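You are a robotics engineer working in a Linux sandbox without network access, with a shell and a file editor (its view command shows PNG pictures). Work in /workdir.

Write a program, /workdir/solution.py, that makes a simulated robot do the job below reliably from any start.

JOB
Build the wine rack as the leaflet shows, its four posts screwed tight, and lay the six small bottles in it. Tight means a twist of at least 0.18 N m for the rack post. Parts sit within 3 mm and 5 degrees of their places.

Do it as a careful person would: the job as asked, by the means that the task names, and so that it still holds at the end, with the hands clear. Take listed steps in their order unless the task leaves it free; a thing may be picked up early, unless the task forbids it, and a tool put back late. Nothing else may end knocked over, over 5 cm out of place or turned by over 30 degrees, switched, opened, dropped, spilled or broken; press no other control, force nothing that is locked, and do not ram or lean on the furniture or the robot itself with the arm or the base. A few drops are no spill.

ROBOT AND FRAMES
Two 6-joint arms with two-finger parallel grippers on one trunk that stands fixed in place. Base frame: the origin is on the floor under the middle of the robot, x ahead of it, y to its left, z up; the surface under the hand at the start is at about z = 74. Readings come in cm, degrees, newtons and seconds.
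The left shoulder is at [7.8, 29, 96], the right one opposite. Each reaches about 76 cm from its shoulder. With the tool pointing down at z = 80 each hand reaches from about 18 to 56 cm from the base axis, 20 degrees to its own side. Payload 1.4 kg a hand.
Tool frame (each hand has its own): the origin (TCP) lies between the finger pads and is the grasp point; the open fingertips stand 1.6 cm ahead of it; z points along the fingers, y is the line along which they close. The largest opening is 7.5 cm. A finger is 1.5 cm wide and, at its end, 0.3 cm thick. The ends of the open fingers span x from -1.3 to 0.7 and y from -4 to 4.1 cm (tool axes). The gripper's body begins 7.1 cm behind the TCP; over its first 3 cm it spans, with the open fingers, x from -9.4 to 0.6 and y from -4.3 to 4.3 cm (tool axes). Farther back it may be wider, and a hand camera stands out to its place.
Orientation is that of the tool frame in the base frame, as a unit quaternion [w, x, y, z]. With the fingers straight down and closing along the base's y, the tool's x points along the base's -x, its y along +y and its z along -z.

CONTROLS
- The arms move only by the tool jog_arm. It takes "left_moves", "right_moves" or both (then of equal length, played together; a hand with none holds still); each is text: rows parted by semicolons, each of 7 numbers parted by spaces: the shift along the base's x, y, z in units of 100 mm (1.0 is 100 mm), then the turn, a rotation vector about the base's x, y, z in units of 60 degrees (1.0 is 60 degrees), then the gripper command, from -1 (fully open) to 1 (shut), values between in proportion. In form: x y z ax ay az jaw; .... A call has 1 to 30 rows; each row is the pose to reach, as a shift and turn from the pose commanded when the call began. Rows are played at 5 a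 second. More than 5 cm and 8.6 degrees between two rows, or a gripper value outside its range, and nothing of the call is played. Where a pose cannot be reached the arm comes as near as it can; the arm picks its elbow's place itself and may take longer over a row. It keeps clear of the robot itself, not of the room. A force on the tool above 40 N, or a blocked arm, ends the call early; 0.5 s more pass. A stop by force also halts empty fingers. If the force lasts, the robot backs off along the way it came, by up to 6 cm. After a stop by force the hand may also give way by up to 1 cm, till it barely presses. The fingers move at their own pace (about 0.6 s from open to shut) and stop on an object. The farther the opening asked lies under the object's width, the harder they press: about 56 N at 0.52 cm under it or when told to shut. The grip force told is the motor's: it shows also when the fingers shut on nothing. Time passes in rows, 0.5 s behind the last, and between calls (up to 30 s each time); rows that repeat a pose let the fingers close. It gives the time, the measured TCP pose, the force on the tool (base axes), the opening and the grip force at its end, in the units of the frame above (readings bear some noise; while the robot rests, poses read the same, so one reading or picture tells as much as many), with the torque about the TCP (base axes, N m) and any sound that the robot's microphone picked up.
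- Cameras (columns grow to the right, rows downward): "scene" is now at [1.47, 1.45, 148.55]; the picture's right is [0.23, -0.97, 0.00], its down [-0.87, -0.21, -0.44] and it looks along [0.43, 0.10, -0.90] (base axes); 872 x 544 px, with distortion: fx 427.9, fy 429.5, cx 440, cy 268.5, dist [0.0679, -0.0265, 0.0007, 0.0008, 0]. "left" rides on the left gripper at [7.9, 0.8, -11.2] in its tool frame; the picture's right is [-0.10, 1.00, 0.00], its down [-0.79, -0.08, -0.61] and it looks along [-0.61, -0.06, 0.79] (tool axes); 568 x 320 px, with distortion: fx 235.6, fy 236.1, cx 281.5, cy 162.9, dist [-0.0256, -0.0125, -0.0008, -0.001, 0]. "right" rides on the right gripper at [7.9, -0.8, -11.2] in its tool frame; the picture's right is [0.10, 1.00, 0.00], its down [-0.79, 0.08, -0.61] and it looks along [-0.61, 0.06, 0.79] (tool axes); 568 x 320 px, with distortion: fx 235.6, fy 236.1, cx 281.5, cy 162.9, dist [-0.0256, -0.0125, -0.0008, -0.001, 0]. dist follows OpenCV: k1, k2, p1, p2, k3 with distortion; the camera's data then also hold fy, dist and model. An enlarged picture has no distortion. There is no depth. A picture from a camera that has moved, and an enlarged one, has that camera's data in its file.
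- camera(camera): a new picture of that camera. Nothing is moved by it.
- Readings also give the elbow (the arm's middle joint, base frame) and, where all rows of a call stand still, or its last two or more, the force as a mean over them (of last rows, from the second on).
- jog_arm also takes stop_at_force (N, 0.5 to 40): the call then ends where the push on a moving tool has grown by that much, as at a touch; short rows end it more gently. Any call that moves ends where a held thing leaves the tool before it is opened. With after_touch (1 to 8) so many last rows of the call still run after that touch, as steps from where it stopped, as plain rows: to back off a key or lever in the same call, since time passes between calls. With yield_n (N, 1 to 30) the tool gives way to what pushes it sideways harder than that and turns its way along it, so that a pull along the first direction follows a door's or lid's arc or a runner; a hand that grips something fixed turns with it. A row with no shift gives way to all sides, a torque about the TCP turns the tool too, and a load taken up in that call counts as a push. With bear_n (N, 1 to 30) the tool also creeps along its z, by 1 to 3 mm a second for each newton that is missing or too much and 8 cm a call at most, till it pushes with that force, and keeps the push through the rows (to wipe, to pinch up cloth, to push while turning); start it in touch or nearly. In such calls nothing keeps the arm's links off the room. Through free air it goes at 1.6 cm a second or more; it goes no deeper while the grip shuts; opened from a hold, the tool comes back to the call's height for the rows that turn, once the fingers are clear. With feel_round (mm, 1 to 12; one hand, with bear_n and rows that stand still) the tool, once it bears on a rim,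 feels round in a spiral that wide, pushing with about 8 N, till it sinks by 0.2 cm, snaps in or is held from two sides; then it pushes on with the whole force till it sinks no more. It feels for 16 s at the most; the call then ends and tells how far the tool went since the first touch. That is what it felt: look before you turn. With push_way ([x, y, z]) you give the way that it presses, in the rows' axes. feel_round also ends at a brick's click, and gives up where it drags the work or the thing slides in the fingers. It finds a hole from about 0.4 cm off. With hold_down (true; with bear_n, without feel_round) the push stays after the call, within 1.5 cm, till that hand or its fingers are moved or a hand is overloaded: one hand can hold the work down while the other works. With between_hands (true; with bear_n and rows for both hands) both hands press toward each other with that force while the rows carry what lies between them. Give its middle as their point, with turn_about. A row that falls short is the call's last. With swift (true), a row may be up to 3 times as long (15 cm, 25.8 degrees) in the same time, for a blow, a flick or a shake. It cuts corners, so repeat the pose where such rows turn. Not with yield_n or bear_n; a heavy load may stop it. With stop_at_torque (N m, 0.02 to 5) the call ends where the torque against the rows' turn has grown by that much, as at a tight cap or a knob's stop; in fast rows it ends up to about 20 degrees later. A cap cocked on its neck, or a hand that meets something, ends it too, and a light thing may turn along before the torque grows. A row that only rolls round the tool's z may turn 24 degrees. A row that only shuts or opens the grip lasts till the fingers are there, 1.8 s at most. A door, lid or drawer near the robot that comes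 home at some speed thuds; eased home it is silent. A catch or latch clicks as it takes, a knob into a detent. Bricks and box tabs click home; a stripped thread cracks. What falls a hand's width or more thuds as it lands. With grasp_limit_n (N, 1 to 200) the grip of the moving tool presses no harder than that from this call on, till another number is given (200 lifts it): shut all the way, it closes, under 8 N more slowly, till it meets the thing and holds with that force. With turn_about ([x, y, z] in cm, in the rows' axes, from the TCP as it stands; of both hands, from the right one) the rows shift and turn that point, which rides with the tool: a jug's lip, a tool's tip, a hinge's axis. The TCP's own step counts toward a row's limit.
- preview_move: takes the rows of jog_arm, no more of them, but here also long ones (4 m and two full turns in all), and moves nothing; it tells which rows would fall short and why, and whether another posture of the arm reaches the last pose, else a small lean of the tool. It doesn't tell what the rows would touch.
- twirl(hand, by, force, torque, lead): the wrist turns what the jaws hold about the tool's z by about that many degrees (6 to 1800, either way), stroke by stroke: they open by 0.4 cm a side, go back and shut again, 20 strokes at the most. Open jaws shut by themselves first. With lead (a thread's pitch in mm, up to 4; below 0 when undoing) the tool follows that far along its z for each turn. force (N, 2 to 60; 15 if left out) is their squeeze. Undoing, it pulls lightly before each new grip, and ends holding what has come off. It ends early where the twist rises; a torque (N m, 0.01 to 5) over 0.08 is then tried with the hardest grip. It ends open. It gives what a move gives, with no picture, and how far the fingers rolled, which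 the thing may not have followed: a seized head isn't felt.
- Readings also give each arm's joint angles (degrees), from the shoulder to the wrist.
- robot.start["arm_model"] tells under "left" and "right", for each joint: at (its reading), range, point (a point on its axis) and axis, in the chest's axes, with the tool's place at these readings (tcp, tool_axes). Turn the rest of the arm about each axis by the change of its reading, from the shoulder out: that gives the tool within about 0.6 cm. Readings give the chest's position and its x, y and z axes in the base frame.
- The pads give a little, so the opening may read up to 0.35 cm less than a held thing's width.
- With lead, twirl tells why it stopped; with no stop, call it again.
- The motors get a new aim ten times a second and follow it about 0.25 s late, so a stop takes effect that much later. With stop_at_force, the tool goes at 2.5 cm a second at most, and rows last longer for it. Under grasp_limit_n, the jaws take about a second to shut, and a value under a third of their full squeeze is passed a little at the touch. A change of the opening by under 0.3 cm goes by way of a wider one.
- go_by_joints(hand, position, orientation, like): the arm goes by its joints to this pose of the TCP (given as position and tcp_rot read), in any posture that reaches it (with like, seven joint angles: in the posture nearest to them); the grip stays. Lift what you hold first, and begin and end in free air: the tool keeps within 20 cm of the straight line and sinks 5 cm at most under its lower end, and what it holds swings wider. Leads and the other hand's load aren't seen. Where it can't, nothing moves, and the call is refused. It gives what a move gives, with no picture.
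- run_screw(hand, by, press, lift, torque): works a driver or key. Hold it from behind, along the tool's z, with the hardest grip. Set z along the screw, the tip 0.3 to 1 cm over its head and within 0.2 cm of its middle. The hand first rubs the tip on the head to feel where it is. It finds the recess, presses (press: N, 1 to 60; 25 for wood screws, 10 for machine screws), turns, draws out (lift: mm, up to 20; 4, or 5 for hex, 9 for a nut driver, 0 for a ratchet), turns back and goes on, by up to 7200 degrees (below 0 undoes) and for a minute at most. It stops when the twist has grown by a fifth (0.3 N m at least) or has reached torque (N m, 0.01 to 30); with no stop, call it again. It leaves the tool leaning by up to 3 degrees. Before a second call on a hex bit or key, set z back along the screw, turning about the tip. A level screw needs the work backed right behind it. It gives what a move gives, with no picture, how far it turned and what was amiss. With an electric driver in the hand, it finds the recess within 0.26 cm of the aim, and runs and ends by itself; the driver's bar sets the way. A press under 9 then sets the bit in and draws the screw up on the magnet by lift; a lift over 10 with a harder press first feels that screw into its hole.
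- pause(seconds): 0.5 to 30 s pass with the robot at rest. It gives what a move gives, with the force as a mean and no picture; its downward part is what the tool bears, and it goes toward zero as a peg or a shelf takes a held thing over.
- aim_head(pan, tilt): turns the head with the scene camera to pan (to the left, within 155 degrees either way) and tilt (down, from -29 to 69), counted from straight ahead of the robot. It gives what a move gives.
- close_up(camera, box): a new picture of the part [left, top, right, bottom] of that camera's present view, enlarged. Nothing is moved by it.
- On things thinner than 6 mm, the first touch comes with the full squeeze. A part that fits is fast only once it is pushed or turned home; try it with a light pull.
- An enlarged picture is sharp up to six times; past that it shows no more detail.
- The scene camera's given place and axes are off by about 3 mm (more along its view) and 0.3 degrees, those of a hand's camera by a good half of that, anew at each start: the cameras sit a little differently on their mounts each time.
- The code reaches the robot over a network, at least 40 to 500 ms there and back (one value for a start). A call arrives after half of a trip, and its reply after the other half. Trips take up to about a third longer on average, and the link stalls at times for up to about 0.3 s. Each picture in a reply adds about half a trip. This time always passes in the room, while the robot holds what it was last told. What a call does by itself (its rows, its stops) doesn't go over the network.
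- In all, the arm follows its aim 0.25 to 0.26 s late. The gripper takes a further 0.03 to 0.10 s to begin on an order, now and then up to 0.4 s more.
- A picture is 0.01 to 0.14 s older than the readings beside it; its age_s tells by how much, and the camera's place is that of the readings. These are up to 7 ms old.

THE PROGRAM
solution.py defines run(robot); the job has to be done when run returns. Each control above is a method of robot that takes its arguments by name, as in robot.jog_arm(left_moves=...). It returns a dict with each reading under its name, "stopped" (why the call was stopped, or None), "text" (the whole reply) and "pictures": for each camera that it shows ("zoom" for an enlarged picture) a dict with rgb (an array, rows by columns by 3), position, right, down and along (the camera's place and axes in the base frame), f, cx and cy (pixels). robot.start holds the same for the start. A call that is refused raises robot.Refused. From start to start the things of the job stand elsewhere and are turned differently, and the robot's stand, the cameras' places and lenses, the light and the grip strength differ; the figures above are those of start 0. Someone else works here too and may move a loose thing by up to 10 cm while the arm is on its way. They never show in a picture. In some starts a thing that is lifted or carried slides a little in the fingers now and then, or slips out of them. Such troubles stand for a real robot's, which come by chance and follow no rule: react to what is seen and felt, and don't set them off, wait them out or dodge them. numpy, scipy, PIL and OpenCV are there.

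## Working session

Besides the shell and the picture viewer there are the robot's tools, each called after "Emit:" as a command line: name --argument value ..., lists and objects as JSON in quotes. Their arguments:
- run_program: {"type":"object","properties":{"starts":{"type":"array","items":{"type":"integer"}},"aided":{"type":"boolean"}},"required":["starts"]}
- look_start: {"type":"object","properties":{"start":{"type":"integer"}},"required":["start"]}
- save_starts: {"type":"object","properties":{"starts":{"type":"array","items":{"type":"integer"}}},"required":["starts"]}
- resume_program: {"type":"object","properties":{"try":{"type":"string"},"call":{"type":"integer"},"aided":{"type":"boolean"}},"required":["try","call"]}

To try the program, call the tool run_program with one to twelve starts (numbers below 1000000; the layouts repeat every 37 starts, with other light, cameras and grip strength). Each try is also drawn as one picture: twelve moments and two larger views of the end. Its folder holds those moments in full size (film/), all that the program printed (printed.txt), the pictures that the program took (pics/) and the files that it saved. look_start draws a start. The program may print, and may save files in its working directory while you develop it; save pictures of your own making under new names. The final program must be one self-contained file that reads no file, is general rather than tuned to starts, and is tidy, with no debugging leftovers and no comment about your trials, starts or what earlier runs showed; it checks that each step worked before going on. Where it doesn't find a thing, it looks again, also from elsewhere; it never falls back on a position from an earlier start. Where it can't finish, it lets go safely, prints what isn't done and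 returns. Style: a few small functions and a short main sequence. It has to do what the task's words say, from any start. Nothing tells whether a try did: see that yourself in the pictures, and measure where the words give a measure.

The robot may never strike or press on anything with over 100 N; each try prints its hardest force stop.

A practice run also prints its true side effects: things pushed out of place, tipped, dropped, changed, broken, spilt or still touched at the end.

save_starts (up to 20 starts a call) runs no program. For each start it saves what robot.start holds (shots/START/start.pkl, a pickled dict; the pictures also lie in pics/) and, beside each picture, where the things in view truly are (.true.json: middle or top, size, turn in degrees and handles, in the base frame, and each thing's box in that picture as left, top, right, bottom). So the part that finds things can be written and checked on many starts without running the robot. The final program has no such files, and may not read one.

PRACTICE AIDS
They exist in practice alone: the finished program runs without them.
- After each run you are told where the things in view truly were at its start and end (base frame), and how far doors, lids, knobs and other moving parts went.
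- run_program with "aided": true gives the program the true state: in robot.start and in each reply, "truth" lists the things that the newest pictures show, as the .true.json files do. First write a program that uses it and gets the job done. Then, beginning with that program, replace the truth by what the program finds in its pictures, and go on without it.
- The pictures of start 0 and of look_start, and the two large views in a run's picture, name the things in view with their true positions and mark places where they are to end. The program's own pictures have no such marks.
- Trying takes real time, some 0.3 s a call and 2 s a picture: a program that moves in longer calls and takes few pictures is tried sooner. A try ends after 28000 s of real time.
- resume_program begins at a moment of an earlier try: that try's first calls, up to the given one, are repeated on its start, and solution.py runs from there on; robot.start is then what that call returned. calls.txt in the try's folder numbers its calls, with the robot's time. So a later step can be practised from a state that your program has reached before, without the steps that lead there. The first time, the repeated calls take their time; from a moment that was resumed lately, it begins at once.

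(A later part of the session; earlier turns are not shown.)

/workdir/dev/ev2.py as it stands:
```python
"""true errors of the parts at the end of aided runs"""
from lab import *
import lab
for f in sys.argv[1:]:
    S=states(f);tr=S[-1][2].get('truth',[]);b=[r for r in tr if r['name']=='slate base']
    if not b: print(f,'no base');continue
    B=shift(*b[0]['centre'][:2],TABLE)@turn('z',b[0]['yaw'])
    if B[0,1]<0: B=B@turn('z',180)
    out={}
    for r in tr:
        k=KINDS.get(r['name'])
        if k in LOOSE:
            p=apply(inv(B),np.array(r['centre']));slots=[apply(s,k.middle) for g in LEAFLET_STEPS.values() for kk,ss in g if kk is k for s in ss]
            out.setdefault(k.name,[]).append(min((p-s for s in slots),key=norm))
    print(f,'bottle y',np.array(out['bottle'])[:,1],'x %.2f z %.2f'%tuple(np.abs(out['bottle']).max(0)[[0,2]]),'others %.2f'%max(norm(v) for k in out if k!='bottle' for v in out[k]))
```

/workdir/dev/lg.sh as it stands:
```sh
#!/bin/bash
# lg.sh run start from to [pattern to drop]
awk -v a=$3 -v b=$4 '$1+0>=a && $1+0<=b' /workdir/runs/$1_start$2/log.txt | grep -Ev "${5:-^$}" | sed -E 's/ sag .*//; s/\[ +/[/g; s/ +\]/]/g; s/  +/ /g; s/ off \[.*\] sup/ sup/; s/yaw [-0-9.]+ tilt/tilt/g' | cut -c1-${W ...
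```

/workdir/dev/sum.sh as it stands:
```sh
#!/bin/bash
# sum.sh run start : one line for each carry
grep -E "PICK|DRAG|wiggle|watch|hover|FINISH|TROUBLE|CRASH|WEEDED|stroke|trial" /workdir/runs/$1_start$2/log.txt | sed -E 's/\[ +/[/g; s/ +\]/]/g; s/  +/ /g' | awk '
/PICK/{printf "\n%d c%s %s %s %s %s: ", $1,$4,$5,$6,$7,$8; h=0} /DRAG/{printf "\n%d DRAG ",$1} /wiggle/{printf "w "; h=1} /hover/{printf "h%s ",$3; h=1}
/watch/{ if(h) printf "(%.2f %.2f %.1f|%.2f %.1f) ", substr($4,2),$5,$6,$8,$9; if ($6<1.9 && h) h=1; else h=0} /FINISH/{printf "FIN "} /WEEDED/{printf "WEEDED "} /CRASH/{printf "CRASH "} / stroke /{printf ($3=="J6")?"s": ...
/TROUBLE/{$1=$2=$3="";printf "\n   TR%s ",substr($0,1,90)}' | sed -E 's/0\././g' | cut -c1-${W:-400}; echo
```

Emit:
run_program --starts '[108,188,153,154,160,176,150,171,172,183,178,196]' --aided true

```text
start 108: the program ran to its end; ended at 1992 s after 1196 calls; force stops 0; side effects: none; picture: runs/034_start108/film.png
truly, at the start (base frame, cm): slate base middle [45.4, 7.1, 76.1], turned 175.0 degrees; neck rail middle [45.0, 23.5, 76.6], turned 0.0 degrees; bottle rail middle [49.5, 27.3, 76.2], turned -1.0 degrees; cross tie middle [37.7, 50.0, 74.6], turned 7.0 degrees; small merlot bottle middle [43.6, 41.9, 84.0], turned 109.0 degrees; small merlot bottle middle [57.6, 53.2, 83.2], turned 165.0 degrees; small merlot bottle middle [60.5, 39.0, 84.0], turned 81.0 degrees; neck rail middle [46.0, -19.3, 76.6], turned 0.0 degrees; bottle rail middle [46.0, -24.5, 76.2], turned 0.0 degrees; cross tie middle [49.0, -12.2, 74.6], turned -10.0 degrees; small merlot bottle middle [32.4, -12.6, 83.2], turned -178.0 degrees; small merlot bottle middle [62.1, -35.3, 84.0], turned -52.0 degrees; small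 merlot bottle middle [36.9, -39.3, 84.0], turned -110.0 degrees; rack post middle [57.3, 45.1, 79.8], turned 153.0 degrees; rack post middle [50.0, 37.4, 79.8], turned 21.0 degrees; rack post middle [43.1, -6.5, 79.0], turned 79.0 degrees
truly, at the end (base frame, cm): slate base middle [37.1, 3.0, 76.1], turned 92.0 degrees; neck rail middle [31.7, 2.8, 86.0], turned -88.0 degrees; bottle rail middle [42.6, 3.3, 85.6], turned -88.0 degrees; cross tie middle [36.6, 16.5, 86.4], turned 2.0 degrees; small merlot bottle middle [37.1, 10.5, 79.5], turned -87.0 degrees; small merlot bottle middle [37.1, 10.6, 88.1], turned -88.0 degrees; small merlot bottle middle [37.4, 3.1, 88.1], turned -89.0 degrees; neck rail middle [31.7, 2.8, 77.4], turned 93.0 degrees; bottle rail middle [42.7, 3.3, 77.0], turned 92.0 degrees; cross tie middle [37.6, -10.4, 86.4], turned 2.0 degrees; small merlot bottle middle [37.5, 3.0, 79.5], turned 94.0 degrees; small merlot bottle middle [37.7, -4.4, 88.1], turned 92.0 degrees; small merlot bottle middle [37.7, -4.5, 79.5], turned 92.0 degrees; rack post middle [31.0, 16.3, 82.2], turned -123.0 degrees; rack post middle [42.0, 16.7, 82.2], turned -73.0 degrees; rack post middle [32.2, -10.7, 82.2], turned 118.0 degrees
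trouble: the left arm was stopped: stopped in row 7 (left hand): the held thing left the tool; the commanded pose is now the measured one
done
3783 s real 165 s cpu

start 188: the program ran to its end; ended at 2391 s after 992 calls; force stops 0; side effects: none; picture: runs/034_start188/film.png
truly, at the start (base frame, cm): slate base middle [38.0, -12.1, 76.1], turned -88.0 degrees; neck rail middle [35.9, 8.4, 76.6], turned 0.0 degrees; bottle rail middle [35.9, 13.6, 76.2], turned 0.0 degrees; cross tie middle [44.4, 19.3, 75.4], turned 0.0 degrees; small merlot bottle middle [20.1, 23.9, 84.0], turned -104.0 degrees; small merlot bottle middle [40.4, 30.8, 84.0], turned -112.0 degrees; small merlot bottle middle [26.3, 40.7, 83.2], turned -94.0 degrees; neck rail middle [42.4, -63.6, 75.9], turned 165.0 degrees; bottle rail middle [35.0, -38.7, 76.2], turned 0.0 degrees; cross tie middle [43.5, -44.5, 75.4], turned 0.0 degrees; small merlot bottle middle [19.4, -51.5, 84.0], turned -91.0 degrees; small merlot bottle middle [27.8, -14.0, 76.4], turned 175.0 degrees; small merlot bottle middle [66.0, -50.5, 76.7], turned 135.0 degrees; rack post middle [27.2, 26.4, 79.8], turned -147.0 degrees; rack post middle [37.4, 40.8, 79.0], turned 90.0 degrees; rack post middle [26.2, -54.6, 79.8], turned -122.0 degrees
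truly, at the end (base frame, cm): slate base middle [38.0, -12.1, 76.1], turned -87.0 degrees; neck rail middle [32.5, -12.4, 77.4], turned 93.0 degrees; bottle rail middle [35.9, 13.6, 76.2], turned 0.0 degrees; cross tie middle [44.4, 19.3, 75.4], turned 0.0 degrees; small merlot bottle middle [20.1, 23.9, 84.0], turned -104.0 degrees; small merlot bottle middle [40.4, 30.8, 84.0], turned -112.0 degrees; small merlot bottle middle [26.3, 40.7, 83.2], turned -94.0 degrees; neck rail middle [42.4, -63.6, 75.9], turned 165.0 degrees; bottle rail middle [43.6, -11.8, 77.0], turned 93.0 degrees; cross tie middle [43.5, -44.5, 75.4], turned 0.0 degrees; small merlot bottle middle [19.4, -51.5, 84.0], turned -91.0 degrees; small merlot bottle middle [27.8, -14.0, 76.4], turned 175.0 degrees; small merlot bottle middle [66.0, -50.5, 76.7], turned 135.0 degrees; rack post middle [42.9, 1.7, 82.2], turned -115.0 degrees; rack post middle [31.9, 1.1, 82.2], turned -12.0 degrees; rack post middle [44.2, -25.3, 82.2], turned 69.0 degrees
trouble: no post was found
trouble: no post was found
trouble: no post was found
trouble: no post was found
trouble: no post was found
trouble: no post was found
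trouble: no post was found
trouble: no post was found
trouble: no post was found
trouble: no post was found
trouble: no post was found
not done: the posts, the lower bottles, the upper rails, the cross ties, the upper bottles
3503 s real 241 s cpu

start 153: the program ran to its end; ended at 2115 s after 1128 calls; force stops 0; side effects: none; picture: runs/034_start153/film.png
truly, at the start (base frame, cm): slate base middle [37.5, -12.5, 76.1], turned -90.0 degrees; neck rail middle [35.0, 8.5, 76.6], turned 0.0 degrees; bottle rail middle [35.0, 13.7, 76.2], turned 0.0 degrees; cross tie middle [43.5, 19.5, 75.4], turned 0.0 degrees; small merlot bottle middle [22.7, -2.8, 83.2], turned -172.0 degrees; small merlot bottle middle [29.3, 40.8, 83.2], turned -130.0 degrees; small merlot bottle middle [39.9, 25.1, 84.0], turned 109.0 degrees; neck rail middle [35.0, -33.5, 76.6], turned 0.0 degrees; bottle rail middle [35.0, -38.7, 76.2], turned 0.0 degrees; cross tie middle [25.5, -56.7, 75.4], turned -111.0 degrees; small merlot bottle middle [43.6, -61.9, 83.2], turned 21.0 degrees; small merlot bottle middle [50.5, -26.6, 83.2], turned 72.0 degrees; small merlot bottle middle [45.9, -50.0, 84.0], turned 26.0 degrees; rack post middle [36.6, 38.0, 79.0], turned -100.0 degrees; rack post middle [25.6, 27.2, 79.8], turned 172.0 degrees; rack post middle [57.4, -39.6, 79.0], turned -112.0 degrees
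truly, at the end (base frame, cm): slate base middle [37.5, -12.5, 76.1], turned -90.0 degrees; neck rail middle [32.0, -12.6, 86.0], turned 90.0 degrees; bottle rail middle [43.1, -12.6, 85.6], turned 90.0 degrees; cross tie middle [37.5, 1.0, 86.4], turned 0.0 degrees; small merlot bottle middle [38.0, -20.1, 88.1], turned -89.0 degrees; small merlot bottle middle [37.8, -12.6, 88.1], turned -88.0 degrees; small merlot bottle middle [37.9, -5.1, 88.1], turned 89.0 degrees; neck rail middle [32.0, -12.5, 77.4], turned 91.0 degrees; bottle rail middle [42.9, -12.5, 77.0], turned 90.0 degrees; cross tie middle [37.5, -26.0, 86.4], turned 0.0 degrees; small merlot bottle middle [37.8, -20.0, 79.5], turned -90.0 degrees; small merlot bottle middle [37.8, -5.0, 79.5], turned -90.0 degrees; small merlot bottle middle [37.7, -12.5, 79.5], turned -90.0 degrees; rack post middle [43.0, 1.0, 82.2], turned 167.0 degrees; rack post middle [32.0, 1.0, 82.2], turned 61.0 degrees; rack post middle [43.1, -26.0, 82.2], turned -42.0 degrees
done
3985 s real 175 s cpu

start 154: the program ran to its end; ended at 1862 s after 1139 calls; force stops 0; side effects: none; picture: runs/034_start154/film.png
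truly, at the start (base frame, cm): slate base middle [45.2, 3.3, 76.1], turned -93.0 degrees; neck rail middle [40.9, 24.8, 76.6], turned -178.0 degrees; bottle rail middle [40.0, 28.7, 76.2], turned 0.0 degrees; cross tie middle [54.5, 46.5, 75.4], turned -89.0 degrees; small merlot bottle middle [33.5, 51.0, 83.2], turned -161.0 degrees; small merlot bottle middle [25.4, 54.4, 83.2], turned 114.0 degrees; small merlot bottle middle [45.7, 55.2, 83.2], turned -151.0 degrees; neck rail middle [24.4, 1.9, 75.9], turned 92.0 degrees; bottle rail middle [40.0, -23.7, 76.2], turned 0.0 degrees; cross tie middle [56.2, -36.7, 75.4], turned 83.0 degrees; small merlot bottle middle [38.2, -29.9, 84.0], turned -74.0 degrees; small merlot bottle middle [49.4, -36.4, 84.0], turned -23.0 degrees; small merlot bottle middle [27.8, -46.9, 83.2], turned 112.0 degrees; rack post middle [35.3, 42.4, 79.8], turned 18.0 degrees; rack post middle [48.8, 33.4, 79.8], turned 167.0 degrees; rack post middle [50.7, -48.8, 79.0], turned -91.0 degrees
truly, at the end (base frame, cm): slate base middle [40.8, 2.6, 76.1], turned -95.0 degrees; neck rail middle [35.3, 3.0, 77.4], turned 85.0 degrees; bottle rail middle [46.3, 2.2, 77.0], turned -94.0 degrees; cross tie middle [41.8, 16.2, 86.4], turned -4.0 degrees; small merlot bottle middle [41.7, 10.0, 79.5], turned 85.0 degrees; small merlot bottle middle [41.3, 2.5, 79.5], turned -94.0 degrees; small merlot bottle middle [40.5, -4.9, 79.5], turned -94.0 degrees; neck rail middle [35.3, 3.1, 86.0], turned 85.0 degrees; bottle rail middle [46.3, 2.1, 85.6], turned 85.0 degrees; cross tie middle [39.8, -10.9, 86.4], turned -5.0 degrees; small merlot bottle middle [41.7, 10.1, 88.1], turned 84.0 degrees; small merlot bottle middle [40.5, -4.8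, 88.1], turned 85.0 degrees; small merlot bottle middle [41.1, 2.6, 88.1], turned -95.0 degrees; rack post middle [36.4, 16.5, 82.2], turned -38.0 degrees; rack post middle [47.4, 15.7, 82.2], turned 149.0 degrees; rack post middle [34.3, -10.4, 82.2], turned 32.0 degrees
done
3528 s real 166 s cpu

start 160: the program ran to its end; ended at 3270 s after 1877 calls; force stops 0; side effects: none; picture: runs/034_start160/film.png
truly, at the start (base frame, cm): slate base middle [47.1, -5.4, 76.1], turned -91.0 degrees; neck rail middle [45.0, 13.5, 76.6], turned 0.0 degrees; bottle rail middle [45.0, 18.7, 76.2], turned 0.0 degrees; cross tie middle [60.3, 32.5, 75.4], turned 84.0 degrees; small merlot bottle middle [37.2, 31.3, 84.0], turned 29.0 degrees; small merlot bottle middle [36.9, 41.1, 83.2], turned -95.0 degrees; small merlot bottle middle [53.8, 34.5, 84.0], turned -166.0 degrees; neck rail middle [52.4, -33.0, 76.6], turned 176.0 degrees; bottle rail middle [60.4, -6.1, 75.4], turned 101.0 degrees; cross tie middle [53.5, -39.5, 75.4], turned 0.0 degrees; small merlot bottle middle [37.6, -50.4, 84.0], turned 164.0 degrees; small merlot bottle middle [40.6, -42.3, 84.0], turned 119.0 degrees; small merlot bottle middle [59.7, -65.3, 76.3], turned 5.0 degrees; rack post middle [44.8, 23.7, 79.8], turned 120.0 degrees; rack post middle [28.6, -9.5, 79.0], turned -57.0 degrees; rack post middle [29.4, -47.9, 79.8], turned 22.0 degrees
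truly, at the end (base frame, cm): slate base middle [39.4, -6.6, 76.1], turned -89.0 degrees; neck rail middle [33.9, -6.6, 77.4], turned -89.0 degrees; bottle rail middle [45.0, -6.5, 77.0], turned -89.0 degrees; cross tie middle [39.1, 6.9, 86.4], turned -179.0 degrees; small merlot bottle middle [39.7, 1.0, 88.1], turned -89.0 degrees; small merlot bottle middle [39.7, 1.0, 79.5], turned 91.0 degrees; small merlot bottle middle [39.7, -6.5, 79.5], turned 91.0 degrees; neck rail middle [33.9, -6.6, 86.0], turned -89.0 degrees; bottle rail middle [44.9, -6.5, 85.6], turned 91.0 degrees; cross tie middle [39.6, -20.0, 86.4], turned 1.0 degrees; small merlot bottle middle [39.8, -14.0, 79.5], turned -89.0 degrees; small merlot bottle middle [39.5, -6.6, 88.1], turned -89.0 degrees; small merlot bottle middle [39.8, -14.1, 88.1], turned -90.0 degrees; rack post middle [33.7, 6.9, 82.2], turned 78.0 degrees; rack post middle [34.0, -20.1, 82.2], turned -92.0 degrees; rack post middle [45.0, -20.0, 82.2], turned -179.0 degrees
trouble: the post does not go on
trouble: the fingers did not close on it
done
6526 s real 251 s cpu

start 176: the program ran to its end; ended at 1954 s after 1132 calls; force stops 0; side effects: none; picture: runs/034_start176/film.png
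truly, at the start (base frame, cm): slate base middle [56.7, 1.6, 76.1], turned 90.0 degrees; neck rail middle [44.6, 22.6, 76.6], turned 0.0 degrees; bottle rail middle [44.6, 27.8, 76.2], turned 0.0 degrees; cross tie middle [38.5, 37.2, 75.4], turned -104.0 degrees; small merlot bottle middle [33.6, 54.1, 83.2], turned 39.0 degrees; small merlot bottle middle [59.3, 41.9, 84.0], turned -115.0 degrees; small merlot bottle middle [39.3, 2.2, 83.2], turned -76.0 degrees; neck rail middle [45.0, -18.5, 76.6], turned 0.0 degrees; bottle rail middle [45.0, -23.7, 76.2], turned 0.0 degrees; cross tie middle [63.2, -37.1, 75.3], turned 127.0 degrees; small merlot bottle middle [30.6, -45.6, 83.2], turned 67.0 degrees; small merlot bottle middle [41.0, -32.1, 84.0], turned 151.0 degrees; small merlot bottle middle [41.6, -11.3, 83.2], turned -108.0 degrees; rack post middle [54.7, 55.2, 79.0], turned 153.0 degrees; rack post middle [32.0, 36.7, 79.8], turned -6.0 degrees; rack post middle [28.2, -37.1, 79.8], turned -9.0 degrees
truly, at the end (base frame, cm): slate base middle [39.1, 1.0, 76.1], turned 89.0 degrees; neck rail middle [33.6, 1.2, 77.4], turned -91.0 degrees; bottle rail middle [44.7, 0.9, 77.0], turned -91.0 degrees; cross tie middle [39.2, 14.5, 86.4], turned 179.0 degrees; small merlot bottle middle [39.5, 1.1, 79.5], turned -92.0 degrees; small merlot bottle middle [39.4, 8.5, 88.1], turned -89.0 degrees; small merlot bottle middle [39.6, 8.6, 79.5], turned 88.0 degrees; neck rail middle [33.6, 1.1, 86.0], turned 89.0 degrees; bottle rail middle [44.6, 0.9, 85.6], turned 89.0 degrees; cross tie middle [39.0, -12.5, 86.4], turned 179.0 degrees; small merlot bottle middle [39.3, -6.4, 79.5], turned -92.0 degrees; small merlot bottle middle [39.5, 1.0, 88.1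], turned -91.0 degrees; small merlot bottle middle [39.4, -6.5, 88.1], turned -91.0 degrees; rack post middle [44.8, 14.5, 82.2], turned 135.0 degrees; rack post middle [33.8, 14.6, 82.2], turned -146.0 degrees; rack post middle [33.4, -12.4, 82.2], turned 47.0 degrees
done
3700 s real 156 s cpu

start 150: the program ran to its end; ended at 1769 s after 1214 calls; force stops 0; side effects: none; picture: runs/034_start150/film.png
truly, at the start (base frame, cm): slate base middle [45.0, -9.9, 76.1], turned 167.0 degrees; neck rail middle [45.0, 13.5, 76.6], turned 0.0 degrees; bottle rail middle [45.0, 18.7, 76.2], turned 0.0 degrees; cross tie middle [44.0, 5.1, 74.6], turned -168.0 degrees; small merlot bottle middle [31.7, 49.1, 76.4], turned 5.0 degrees; small merlot bottle middle [58.5, 41.4, 83.2], turned -17.0 degrees; small merlot bottle middle [46.2, 42.3, 83.2], turned 56.0 degrees; neck rail middle [42.2, -54.3, 75.9], turned 179.0 degrees; bottle rail middle [45.0, -33.7, 76.2], turned 0.0 degrees; cross tie middle [60.9, -43.5, 75.4], turned -16.0 degrees; small merlot bottle middle [30.5, -46.0, 84.0], turned 25.0 degrees; small merlot bottle middle [45.5, -48.3, 84.0], turned -88.0 degrees; small merlot bottle middle [61.1, -65.4, 76.3], turned 178.0 degrees; rack post middle [51.5, 34.9, 79.8], turned 45.0 degrees; rack post middle [46.8, 27.3, 79.8], turned 46.0 degrees; rack post middle [38.3, -29.7, 79.8], turned 73.0 degrees
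truly, at the end (base frame, cm): slate base middle [36.7, -8.0, 76.1], turned 100.0 degrees; neck rail middle [31.3, -9.0, 77.4], turned -80.0 degrees; bottle rail middle [42.2, -7.1, 77.0], turned -80.0 degrees; cross tie middle [34.3, 5.3, 86.4], turned -170.0 degrees; small merlot bottle middle [35.5, -0.6, 88.1], turned 99.0 degrees; small merlot bottle middle [36.8, -7.9, 88.1], turned 100.0 degrees; small merlot bottle middle [35.7, -0.6, 79.5], turned -80.0 degrees; neck rail middle [31.2, -9.0, 86.0], turned -80.0 degrees; bottle rail middle [42.1, -7.0, 85.6], turned 100.0 degrees; cross tie middle [39.0, -21.2, 86.4], turned 10.0 degrees; small merlot bottle middle [37.0, -8.0, 79.5], turned 101.0 degrees; small merlot bottle middle [38.2, -15.4, 79.5], turned -84.0 degrees; small merlot bottle middle [38.3, -15.3, 88.1], turned 100.0 degrees; rack post middle [39.7, 6.3, 82.2], turned 36.0 degrees; rack post middle [28.9, 4.3, 82.2], turned -5.0 degrees; rack post middle [44.5, -20.3, 82.2], turned -176.0 degrees
trouble: the base is not where it should be
done
3461 s real 156 s cpu

start 171: the program ran to its end; ended at 1831 s after 1109 calls; force stops 0; side effects: none; picture: runs/034_start171/film.png
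truly, at the start (base frame, cm): slate base middle [38.5, -3.5, 76.1], turned 179.0 degrees; neck rail middle [35.0, 18.5, 76.6], turned 0.0 degrees; bottle rail middle [35.0, 23.7, 76.2], turned 0.0 degrees; cross tie middle [43.5, 29.5, 75.4], turned 0.0 degrees; small merlot bottle middle [33.8, 46.8, 83.2], turned 79.0 degrees; small merlot bottle middle [26.0, 39.0, 84.0], turned 126.0 degrees; small merlot bottle middle [43.5, 41.1, 84.0], turned 142.0 degrees; neck rail middle [35.0, -23.5, 76.6], turned 0.0 degrees; bottle rail middle [35.0, -28.7, 76.2], turned 0.0 degrees; cross tie middle [39.9, -40.8, 75.4], turned 106.0 degrees; small merlot bottle middle [20.0, -17.2, 83.2], turned 175.0 degrees; small merlot bottle middle [38.0, -60.1, 76.4], turned 1.0 degrees; small merlot bottle middle [35.1, -16.1, 83.2], turned 73.0 degrees; rack post middle [26.0, 7.6, 79.0], turned -64.0 degrees; rack post middle [18.3, 38.8, 79.8], turned -33.0 degrees; rack post middle [49.5, -52.7, 79.0], turned -104.0 degrees
truly, at the end (base frame, cm): slate base middle [38.5, -3.1, 76.1], turned -88.0 degrees; neck rail middle [33.1, -3.3, 77.4], turned -88.0 degrees; bottle rail middle [44.0, -2.9, 85.6], turned -88.0 degrees; cross tie middle [38.0, 10.4, 86.4], turned 2.0 degrees; small merlot bottle middle [39.2, -10.6, 79.5], turned 93.0 degrees; small merlot bottle middle [38.7, -3.1, 88.1], turned 92.0 degrees; small merlot bottle middle [38.6, 4.4, 79.5], turned -88.0 degrees; neck rail middle [32.9, -3.2, 86.0], turned 92.0 degrees; bottle rail middle [44.1, -2.9, 77.0], turned 92.0 degrees; cross tie middle [38.9, -16.6, 86.4], turned -178.0 degrees; small merlot bottle middle [39.0, -10.5, 88.1], turned -88.0 degrees; small merlot bottle middle [38.5, 4.4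, 88.1], turned -88.0 degrees; small merlot bottle middle [38.8, -3.1, 79.5], turned 90.0 degrees; rack post middle [44.4, -16.4, 82.2], turned -79.0 degrees; rack post middle [43.5, 10.6, 82.2], turned -107.0 degrees; rack post middle [33.4, -16.8, 82.2], turned 25.0 degrees
done
3419 s real 169 s cpu

start 172: the program ran to its end; ended at 1620 s after 1015 calls; force stops 0; side effects: none; picture: runs/034_start172/film.png
truly, at the start (base frame, cm): slate base middle [52.8, -7.7, 76.1], turned -95.0 degrees; neck rail middle [50.0, 13.5, 76.6], turned 0.0 degrees; bottle rail middle [50.0, 18.7, 76.2], turned 0.0 degrees; cross tie middle [50.0, 33.9, 75.4], turned -98.0 degrees; small merlot bottle middle [36.3, 24.4, 84.0], turned -86.0 degrees; small merlot bottle middle [43.0, 43.2, 83.2], turned -14.0 degrees; small merlot bottle middle [58.5, 31.2, 84.0], turned -97.0 degrees; neck rail middle [49.3, -29.8, 76.6], turned 0.0 degrees; bottle rail middle [49.3, -35.0, 76.2], turned 0.0 degrees; cross tie middle [52.6, -41.9, 75.4], turned -27.0 degrees; small merlot bottle middle [34.6, -47.5, 84.0], turned -166.0 degrees; small merlot bottle middle [70.3, -42.1, 83.2], turned 177.0 degrees; small merlot bottle middle [53.7, -50.4, 84.0], turned 16.0 degrees; rack post middle [60.4, 46.2, 79.0], turned 156.0 degrees; rack post middle [43.1, 25.9, 79.8], turned -98.0 degrees; rack post middle [39.9, -24.7, 79.0], turned -177.0 degrees
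truly, at the end (base frame, cm): slate base middle [38.9, -7.1, 76.1], turned -92.0 degrees; neck rail middle [33.4, -7.0, 77.4], turned -92.0 degrees; bottle rail middle [44.5, -7.2, 85.6], turned -92.0 degrees; cross tie middle [39.3, 6.4, 86.4], turned -2.0 degrees; small merlot bottle middle [39.1, -7.0, 88.1], turned -94.0 degrees; small merlot bottle middle [39.4, 0.3, 79.5], turned -92.0 degrees; small merlot bottle middle [39.5, 0.4, 88.1], turned 88.0 degrees; neck rail middle [33.4, -6.9, 86.0], turned 88.0 degrees; bottle rail middle [44.4, -7.3, 77.0], turned 88.0 degrees; cross tie middle [38.4, -20.6, 86.4], turned -2.0 degrees; small merlot bottle middle [39.3, -7.2, 79.5], turned -90.0 degrees; small merlot bottle middle [38.9, -14.5, 88.1], turned -91.0 degrees; small merlot bottle middle [39.0, -14.7, 79.5], turned -91.0 degrees; rack post middle [44.9, 6.2, 82.2], turned 85.0 degrees; rack post middle [33.9, 6.6, 82.2], turned -69.0 degrees; rack post middle [32.9, -20.4, 82.2], turned -174.0 degrees
trouble: the cross tie is not where it was
done
3076 s real 139 s cpu

start 183: the program ran to its end; ended at 1689 s after 1126 calls; force stops 0; side effects: none; picture: runs/034_start183/film.png
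truly, at the start (base frame, cm): slate base middle [40.2, -13.1, 76.1], turned -95.0 degrees; neck rail middle [35.0, 8.5, 76.6], turned 0.0 degrees; bottle rail middle [35.0, 13.7, 76.2], turned 0.0 degrees; cross tie middle [46.0, 22.8, 75.4], turned -16.0 degrees; small merlot bottle middle [35.8, 36.6, 83.2], turned 129.0 degrees; small merlot bottle middle [21.9, 0.4, 83.2], turned -67.0 degrees; small merlot bottle middle [20.4, 38.2, 83.2], turned 138.0 degrees; neck rail middle [35.0, -33.5, 76.6], turned 0.0 degrees; bottle rail middle [35.0, -38.7, 76.2], turned 0.0 degrees; cross tie middle [49.3, -46.2, 75.4], turned 176.0 degrees; small merlot bottle middle [45.3, -63.8, 83.2], turned 125.0 degrees; small merlot bottle middle [64.0, -53.1, 76.8], turned -98.0 degrees; rack post middle [48.9, 37.6, 79.0], turned 56.0 degrees; rack post middle [33.6, 29.3, 79.8], turned 175.0 degrees; rack post middle [18.5, -60.9, 79.0], turned -88.0 degrees; rack post middle [21.7, -23.1, 79.0], turned 139.0 degrees
truly, at the end (base frame, cm): slate base middle [40.2, -13.0, 76.1], turned -95.0 degrees; neck rail middle [34.7, -12.7, 86.0], turned 85.0 degrees; bottle rail middle [45.7, -13.5, 85.6], turned 85.0 degrees; cross tie middle [41.3, 0.4, 86.4], turned -5.0 degrees; small merlot bottle middle [41.2, -5.6, 79.5], turned 83.0 degrees; small merlot bottle middle [40.6, -13.1, 88.1], turned -95.0 degrees; small merlot bottle middle [41.1, -5.7, 88.1], turned 86.0 degrees; neck rail middle [34.7, -12.6, 77.4], turned 85.0 degrees; bottle rail middle [45.7, -13.6, 77.0], turned 85.0 degrees; cross tie middle [39.2, -26.5, 86.4], turned 176.0 degrees; small merlot bottle middle [40.6, -13.1, 79.5], turned -95.0 degrees; small merlot bottle middle [39.8, -20.6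, 79.5], turned -95.0 degrees; small merlot bottle middle [40.0, -20.6, 88.1], turned 85.0 degrees; rack post middle [35.9, 0.9, 82.2], turned -45.0 degrees; rack post middle [46.8, 0.0, 82.2], turned 164.0 degrees; rack post middle [33.6, -26.0, 82.2], turned 34.0 degrees
trouble: the cross tie is not where it was
done
3366 s real 162 s cpu

start 178: the program ran to its end; ended at 4997 s after 2049 calls; force stops 1, the hardest at 40 N; side effects: wr wine on the floor; picture: runs/034_start178/film.png
truly, at the start (base frame, cm): slate base middle [47.5, -7.5, 76.1], turned -90.0 degrees; neck rail middle [45.0, 13.5, 76.6], turned 0.0 degrees; bottle rail middle [45.0, 18.7, 76.2], turned 0.0 degrees; cross tie middle [59.8, -2.0, 74.6], turned -92.0 degrees; small merlot bottle middle [29.8, 30.8, 84.0], turned -112.0 degrees; small merlot bottle middle [49.5, 40.1, 83.2], turned 168.0 degrees; small merlot bottle middle [58.8, 27.1, 84.0], turned 33.0 degrees; neck rail middle [45.0, -28.5, 76.6], turned 0.0 degrees; bottle rail middle [45.0, -33.7, 76.2], turned 0.0 degrees; cross tie middle [45.2, -45.9, 75.4], turned 69.0 degrees; small merlot bottle middle [35.2, -63.9, 76.3], turned 178.0 degrees; small merlot bottle middle [59.8, -56.4, 83.2], turned 8.0 degrees; small merlot bottle middle [35.2, -43.9, 84.0], turned -161.0 degrees; rack post middle [33.7, 6.7, 79.0], turned -33.0 degrees; rack post middle [29.6, -9.5, 79.0], turned 0.0 degrees; rack post middle [34.2, -16.7, 79.0], turned 113.0 degrees
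truly, at the end (base frame, cm): slate base middle [37.8, -7.3, 76.1], turned -85.0 degrees; neck rail middle [45.0, 13.5, 76.6], turned 0.0 degrees; bottle rail middle [45.0, 18.7, 76.2], turned 0.0 degrees; cross tie middle [60.6, -2.1, 74.6], turned -99.0 degrees; small merlot bottle middle [36.4, 1.2, 80.5], turned 106.0 degrees; small merlot bottle middle [49.9, 2.7, 77.5], turned 103.0 degrees; small merlot bottle middle [52.6, -17.6, 2.4], turned -177.0 degrees; neck rail middle [32.4, -7.9, 77.4], turned 95.0 degrees; bottle rail middle [43.2, -6.9, 77.0], turned 95.0 degrees; cross tie middle [45.2, -45.9, 75.4], turned 69.0 degrees; small merlot bottle middle [35.2, -63.9, 76.3], turned 178.0 degrees; small merlot bottle middle [38.8, -14.8, 79.5], turned 96.0 degrees; small merlot bottle middle [38.2, -7.3, 79.5], turned -84.0 degrees; rack post middle [42.0, 6.6, 82.2], turned -11.0 degrees; rack post middle [31.0, 5.6, 82.2], turned 111.0 degrees; rack post middle [44.5, -20.3, 82.2], turned -145.0 degrees
trouble: the bottle does not sit in its place
trouble: something is in the way of the bottle
trouble: something is in the way of the bottle
trouble: something is in the way of the bottle
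trouble: the base is not where it was
trouble: the fingers did not close on it
trouble: something is in the way of the bottle
trouble: something is in the way of the bottle
trouble: something is in the way of the bottle
trouble: something is in the way of the bottle
trouble: the right arm was stopped: stopped in row 5 (right hand): the force on the tool passed its limit at 40 N (the readings are from after the stop); the commanded pose is now the measured one
trouble: something is in the way of the bottle
trouble: something is in the way of the bottle
trouble: the bottle does not lie well
Traceback (most recent call last):
  File "solution.py", line 5, in run
    try: lab.run(robot)
         ~~~~~~~^^^^^^^
  File "/workdir/src/j_job.py", line 125, in run
    persist(cell)
    ~~~~~~~^^^^^^
  File "/workdir/src/j_job.py", line 99, in persist
    work(cell)
    ~~~~^^^^^^
  File "/workdir/dev/lab.py", line 69, in <lambda>
    new=lambda *a,**k:f(old,*a,**k)
                      ~^^^^^^^^^^^^
  File "hooks", line 32, in _
    def nm(t): return f'{t.kind.name}({t.middle[0]:.0f},{t.middle[1]:.0f},{t.middle[2]:.1f})' if t else 'table'
                                                                         ^^^^^^^^^^^^^^^^^^^^^^^^^^^^
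KeyError: 'time limit'

8253 s real 417 s cpu

start 196: the program ran to its end; ended at 2038 s after 1124 calls; force stops 0; side effects: none; picture: runs/034_start196/film.png
truly, at the start (base frame, cm): slate base middle [42.5, 2.5, 76.1], turned -90.0 degrees; neck rail middle [40.0, 23.5, 76.6], turned 0.0 degrees; bottle rail middle [46.9, 28.3, 76.2], turned -179.0 degrees; cross tie middle [54.0, 44.6, 75.4], turned 127.0 degrees; small merlot bottle middle [30.2, 51.2, 83.2], turned -15.0 degrees; small merlot bottle middle [38.3, 40.7, 84.0], turned 108.0 degrees; small merlot bottle middle [35.2, 59.6, 76.4], turned -15.0 degrees; neck rail middle [40.0, -18.5, 76.6], turned 0.0 degrees; bottle rail middle [40.0, -23.7, 76.2], turned 0.0 degrees; cross tie middle [50.1, -29.5, 75.4], turned 20.0 degrees; small merlot bottle middle [42.1, -46.3, 83.2], turned 52.0 degrees; small merlot bottle middle [33.6, -55.1, 76.4], turned 2.0 degrees; small merlot bottle middle [30.4, -29.0, 84.0], turned 169.0 degrees; rack post middle [32.0, 35.1, 79.8], turned -150.0 degrees; rack post middle [27.2, 39.9, 79.8], turned 157.0 degrees; rack post middle [61.5, -21.4, 79.0], turned -82.0 degrees
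truly, at the end (base frame, cm): slate base middle [40.8, 3.2, 76.1], turned -83.0 degrees; neck rail middle [35.4, 2.6, 86.0], turned -83.0 degrees; bottle rail middle [46.3, 3.8, 77.0], turned 98.0 degrees; cross tie middle [39.1, 16.6, 86.4], turned 7.0 degrees; small merlot bottle middle [41.0, 3.1, 79.5], turned 106.0 degrees; small merlot bottle middle [41.0, 3.2, 88.1], turned -84.0 degrees; small merlot bottle middle [40.1, 10.7, 88.1], turned 98.0 degrees; neck rail middle [35.3, 2.4, 77.4], turned 97.0 degrees; bottle rail middle [46.3, 3.8, 85.6], turned 97.0 degrees; cross tie middle [42.6, -10.2, 86.4], turned 7.0 degrees; small merlot bottle middle [42.0, -4.3, 79.5], turned -82.0 degrees; small merlot bottle middle [42.2, -4.2, 88.1], turned -83.0 degrees; small merlot bottle middle [40.2, 10.6, 79.5], turned -83.0 degrees; rack post middle [47.9, -9.5, 82.2], turned 140.0 degrees; rack post middle [44.5, 17.3, 82.2], turned 39.0 degrees; rack post middle [37.0, -10.9, 82.2], turned -87.0 degrees
trouble: the bottle rail does not sit in the fingers as it should
trouble: the left arm was stopped: stopped in row 1 (left hand): the held thing left the tool; the commanded pose is now the measured one
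done
3673 s real 167 s cpu
```

```bash
cd /workdir/dev; python ev2.py 034_start{108,153,154,160,176,150,171,172,183,196}; W=330 ./sum.sh 034 178 | cut -c1-330 | tail -n +14 | head -30; echo; grep -E " find .*post\(5[0-9],3|track.*post\(5[0-9],3" ../runs/034_start188/log.txt | cut -c1-130 | head -20;  grep -E " find " ../runs/034_start188/log.txt | grep -v " 0.6 " | cut -c1-30 | head -5
```

```text
034_start108 bottle y [-0.04 -0.03  0.    0.1   0.04  0.04] x 0.10 z 0.00 others 0.18
034_start153 bottle y [ 0.2 -0.   0.1 -0.  -0.  -0.1] x 0.10 z 0.00 others 0.17
034_start154 bottle y [-0.05  0.21  0.05 -0.06  0.05 -0.  ] x 0.10 z 0.00 others 0.25
034_start160 bottle y [ 0.13  0.13  0.   -0.03 -0.2  -0.03] x 0.09 z 0.00 others 0.17
034_start176 bottle y [ 0.1  -0.13  0.07  0.03  0.1   0.13] x 0.11 z 0.00 others 0.17
034_start150 bottle y [-0.2  -0.18  0.   -0.   -0.11  0.01] x 0.08 z 0.00 others 0.14
034_start171 bottle y [ 0.14 -0.1   0.06 -0.06 -0.04 -0.  ] x 0.09 z 0.00 others 0.15
034_start172 bottle y [-0.1  -0.06  0.04  0.1  -0.04  0.07] x 0.11 z 0.00 others 0.17
034_start183 bottle y [ 0.05  0.11 -0.04  0.11 -0.04  0.16] x 0.15 z 0.00 others 0.21
034_start196 bottle y [-0.11 -0.1  -0.08 -0.02  0.19  0.01] x 0.12 z 0.00 others 0.18
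1112 c525 r bottle(35,-44,84.0) g4 cost: h7 (-.04 .02 -.1|.02 -.2) FIN 
1166 c559 l bottle(50,40,83.2) g2 cost: h15 (.60 .11 .4|.11 .5) (.10 -.66 1.6|-.66 1.6) h7 (.43 -.14 .1|-.13 .5) 
   TR   620 the bottle does not sit in its place FIN WEEDED 
1462 c685 l bottle(30,31,84.0) g2 cost: 
   TR   711 something is in the way of the bottle 
1710 c780 l bottle(59,27,84.0) g2 cost: 
   TR   807 something is in the way of the bottle 
1949 c871 l bottle(36,29,84.0) g2 cost: 
   TR   899 something is in the way of the bottle WEEDED 
2204 c964 r bottle(60,-57,83.2) g5 cost: 
2250 c990 r bottle(57,-45,84.2) g2 cost: h9 
   TR   1020 the base is not where it was 
2493 c1085 r bottle(55,-17,83.2) g2 cost: h13 (-.07 -.08 -.1|-.08 -.0) FIN 
2568 c1129 r bottle(52,2,83.2) g5 cost: 
   TR   1149 the fingers did not close on it WEEDED 
2808 c1210 r bottle(51,1,83.2) g16 cost: 
2860 c1234 r bottle(57,-21,83.1) g2 cost: 
   TR   1257 something is in the way of the bottle 
3113 c1326 r bottle(57,-22,83.2) g2 cost: 
   TR   1347 something is in the way of the bottle WEEDED 
3366 c1415 r bottle(57,-17,83.2) g2 cost: 
   TR   1437 something is in the way of the bottle 
3588 c1499 r bottle(58,-18,83.2) g2 cost: 
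   TR   1524 something is in the way of the bottle 
3839 c1586 r bottle(41,2,83.6) g2 cost: 
   TR   1601 the right arm was stopped: stopped in row 5 (right hand): the force on the tool pa WEEDED 
4078 c1667 r bottle(41,2,83.8) g6 cost: 
   TR   1697 something is in the way of the bottle 
4353 c1764 l bottle(40,2,83.4) g2 cost: 
   TR   1791 something is in the way of the bottle 

   13.6  find 1 3.4s ['base(38
  808.7  find 216 1.9s ['bottl
  979.2  find 251 2.0s ['bottl
 1159.2  find 288 2.7s ['bottl
 1321.6  find 320 1.9s ['bottl
```

View /workdir/runs/034_start178/film.png

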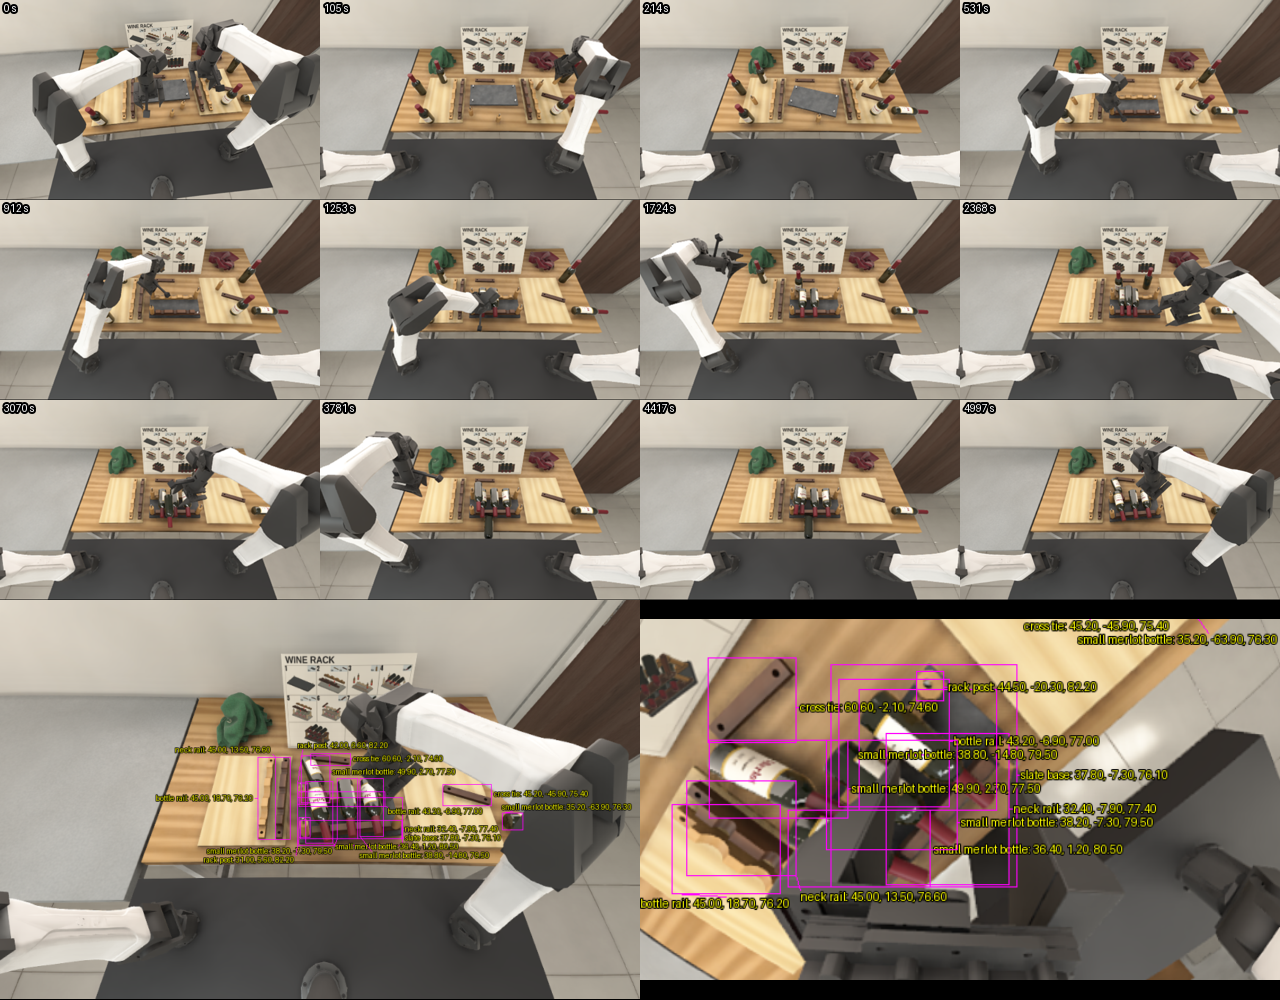

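```bash
cd /workdir/dev; W=210 ./lg.sh 034 178 1190 1300 "resync|LOOKOUT| find .* 0.6 " | cut -c1-210 | grep -v " move " | head -60
```

```text
 1190.2 look l 266 ok moved [-0.01 -0.07 -0.02 0.03 -0.48 -0.23] sup 0.86 983
 1190.2 track 267 bottle(50,40,83.2) 1 [0.03 -0.01 -0.03 -0. 0.01 0.] 0.72 88
 1195.5 look l 268 ok moved [-0.04 0.02 -0.12 -0.21 0. 0.27] sup 0.82 474
 1195.5 track 269 bottle(50,40,83.2) 1 [0.04 -0.06 -0.03 -0.07 -0.05 0.] 0.83 75
 1198.1 look l 270 ok moved [0. -0.08 -0.03 -0.04 0.15 -0.09] sup 0.80 448
 1198.1 track 271 bottle(50,40,83.2) 1 [0.01 -0. -0.01 -0.04 -0.07 -0.] 0.83 77
 1208.5 shut 4.76
 1211.5 track 272 bottle(50,40,89.8) 1 [-0.02 0.13 0.4 -1.3 1.15 0.51] 0.54 54
 1211.5 track 273 bottle(49,40,87.6) 1 [-0.27 -0.15 -1.74 -4.13 -0.49 -0.71] 0.52 69
 1211.5 track 274 bottle(50,40,87.0) 1 [-0.16 -0.12 -2.32 -3.23 0.61 -1.07] 0.53 72
 1211.5 picked 4.64 grip [0.17 -0.04 -0.4 -0.9 0.72 -1.4]
 1223.6 look l 275 ok moved [-0.36 0.1 -0.17 0.43 0.02 -0.7] sup 0.82 772
 1223.6 track 276 base(39,-8,76.2) 8 [0. -0. -0. -0. -0. 0.05] 0.85 379
 1223.6 views [-0.04 -0.02 0.01 0.19 -0.06 0.13 0.02 0.01 -0.12 0.05 -0.01 -0.05]
 1223.6 track 277 278 bottle(39,-0,84.1) 1 [0.38 0.14 0.2 -0.28 -0.12 0.93] 0.61 74
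 1223.6 track 279 280 bottle(40,-0,84.2) 1 [2.16 0.19 0.11 1.11 0.93 0.91] 0.76 78
 1223.6 track 281 282 bottle(41,-0,84.3) 1 [2.98 0.01 0.06 -0.87 2.04 0.13] 0.55 85
 1223.6 watch miss [-0.42 1.02 4.47 -0.11 1.03 4.67] true-model [2.58 0.24 -0.08] tilt 89 | base true-model [-0.02 0.13 -0.05] tilt 0
 1227.4 look l 283 ok moved [0.14 0.2 -0.02 0.09 -0.04 0.47] sup 0.79 680
 1227.4 track 284 base(39,-8,76.2) 8 [0.01 0. -0. -0. 0. -0.02] 0.82 398
 1227.4 views [-0.02 -0. 0.03 0.17 -0.19 0.05 0.03 -0.02 -0.14 0.04 -0.02 0.05]
 1227.4 track 285 286 bottle(39,0,81.5) 1 [0.64 -0.14 0.32 -0.28 -0.4 -0.78] 0.66 87
 1227.4 track 287 288 bottle(41,0,81.2) 1 [2.48 0.07 -0.14 0.01 0.5 -0.11] 0.79 90
 1227.4 track 289 290 bottle(40,0,81.4) 1 [1.18 0.08 -0.14 -0.39 1.67 -0.07] 0.55 85
 1227.4 watch miss [-0.74 2.01 1.55 -0.68 2.01 1.67] true-model [0.19 0.14 -0.02] tilt 90 | base true-model [-0.03 0.13 -0.05] tilt 0
 1244.6 hover 15 [0.23 -0.03 0.67 0.22 -0.03 0.63]
 1246.0 look l 291 ok moved [-0.13 -0.21 0.02 -0.03 0.08 -0.27] sup 0.85 732
 1246.0 track 292 base(39,-8,76.2) 8 [0. -0. -0. -0. 0. -0.01] 0.88 402
 1246.0 views [0. -0. -0.01 0.06 0.19 0.02 -0.01 -0.01 -0.07 0.05 -0.01 0.09]
 1246.0 track 293 294 bottle(39,-1,80.1) 1 [0.21 -0.02 -0.27 0.07 1.25 -0.2] 0.68 98
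 1246.0 track 295 296 bottle(39,-1,80.1) 1 [0.21 -0.01 -0.27 0.06 1.28 -0.18] 0.69 98
 1246.0 track 297 298 bottle(39,-1,80.1) 1 [0.21 -0.01 -0.27 -0.77 1.28 -0.19] 0.68 98
 1246.0 watch miss [0.6 0.11 0.44 0.38 0.11 0.54] true-model [0.09 0.11 0.02] tilt 90 | base true-model [-0.03 0.13 -0.05] tilt 0
 1249.8 look l 299 ok moved [0.04 0.15 -0.15 0.13 -0. 0.1] sup 0.83 853
 1249.8 track 300 base(39,-8,76.2) 8 [0.01 -0.01 0. 0. -0. 0.02] 0.87 466
 1249.8 views [0. -0.02 -0. 0.11 0.02 0.06 -0.01 0.01 -0.07 0.05 -0.01 0.04]
 1249.8 track 301 302 bottle(39,-0,81.2) 1 [-0.1 -0.02 -0.04 -0.01 0.24 -0.01] 0.77 99
 1249.8 track 303 304 bottle(39,-0,81.2) 1 [-0.1 -0.02 -0.04 -0. 0.27 0.02] 0.75 99
 1249.8 track 305 306 bottle(39,-0,81.2) 1 [-0.1 -0.02 -0.04 0.03 0.25 0.] 0.75 99
 1249.8 watch miss [0.1 -0.66 1.55 0.1 -0.66 1.65] true-model [0.06 0.17 0.] tilt 90 | base true-model [-0.04 0.14 -0.05] tilt 0
 1255.5 hover 7 [0.14 -0.16 0.7 0.16 -0.16 0.56]
 1256.9 look l 307 ok moved [-0.08 -0.13 0.12 -0.01 -0.03 -0.2] sup 0.84 710
 1256.9 track 308 base(39,-8,76.2) 8 [0. -0. -0. -0. 0. 0.] 0.90 373
 1256.9 views [0. -0. -0.01 0.08 0.29 0.03 -0.01 0. -0.07 0.05 -0.01 0.05]
 1256.9 track 309 310 bottle(39,-1,80.0) 1 [0.11 -0.06 -0.34 -0.67 1.99 -0.07] 0.76 96
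 1256.9 track 311 312 bottle(39,-1,80.0) 1 [0.11 -0.06 -0.34 -0.81 1.98 -0.07] 0.76 96
 1256.9 track 313 314 bottle(39,-1,80.0) 1 [0.11 -0.06 -0.34 -0.53 1.98 -0.07] 0.77 96
 1256.9 watch miss [0.43 -0.14 0.15 0.36 -0.13 0.52] true-model [0.12 0.14 0.04] tilt 89 | base true-model [-0.04 0.14 -0.05] tilt 0
 1264.5 look l 315 ok moved [0.17 0.13 -0.08 0.07 -0.17 0.26] sup 0.82 1414
 1264.5 track 316 base(39,-8,76.2) 8 [0.03 -0.02 0. 0. 0. -0.11] 0.85 685
 1264.5 views [-0.04 -0.05 0.03 0.19 -0.03 0.16 0. 0. -0.08 0.05 -0.01 0.01]
 1264.5 track 317 318 bottle(39,-0,79.6) 1 [0. 0. 0. 0. 0. 0.] 0.37 108
 1264.5 TROUBLE call 620 the bottle does not sit in its place
 1264.5 FINISH bottle(39,-0,79.6) miss [-0.04 -0.04 -0. -0.01 -0.04 -0.] true-model [0.19 -0.34 0.42] tilt 85 | base true-model [-0.07 0.16 -0.05] tilt 0
 1271.6 SURVEY call 623 True
 1282.0 track 319 base(39,-8,76.2) 8 [0.16 0.02 0. -0. -0. 0.22] 0.89 899
 1282.0 track 320 board(46,24,74.4) 1 [0.01 0.01 0. 0. 0. 0.02] 0.61 147
 1282.0 track 321 board(45,-40,74.4) 1 [0. -0.05 -0. -0. -0. 0.06] 0.67 166
 1282.0 WEEDED ['bottle(39,-0,79.6)']
 1282.0 find 322 1.9s ['bottle(60,-57,83.2) 0.86', 'bottle(59,27,84.0) 0.87', 'bottle(30,31,84.0) 0.81', 'bottle(35,-64,76.5) 0.78', 'neck rail(45,13,76.6) 0.96', 'bottle rail(45,19,76.2) 0.97', 'cross tie(60,-
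```

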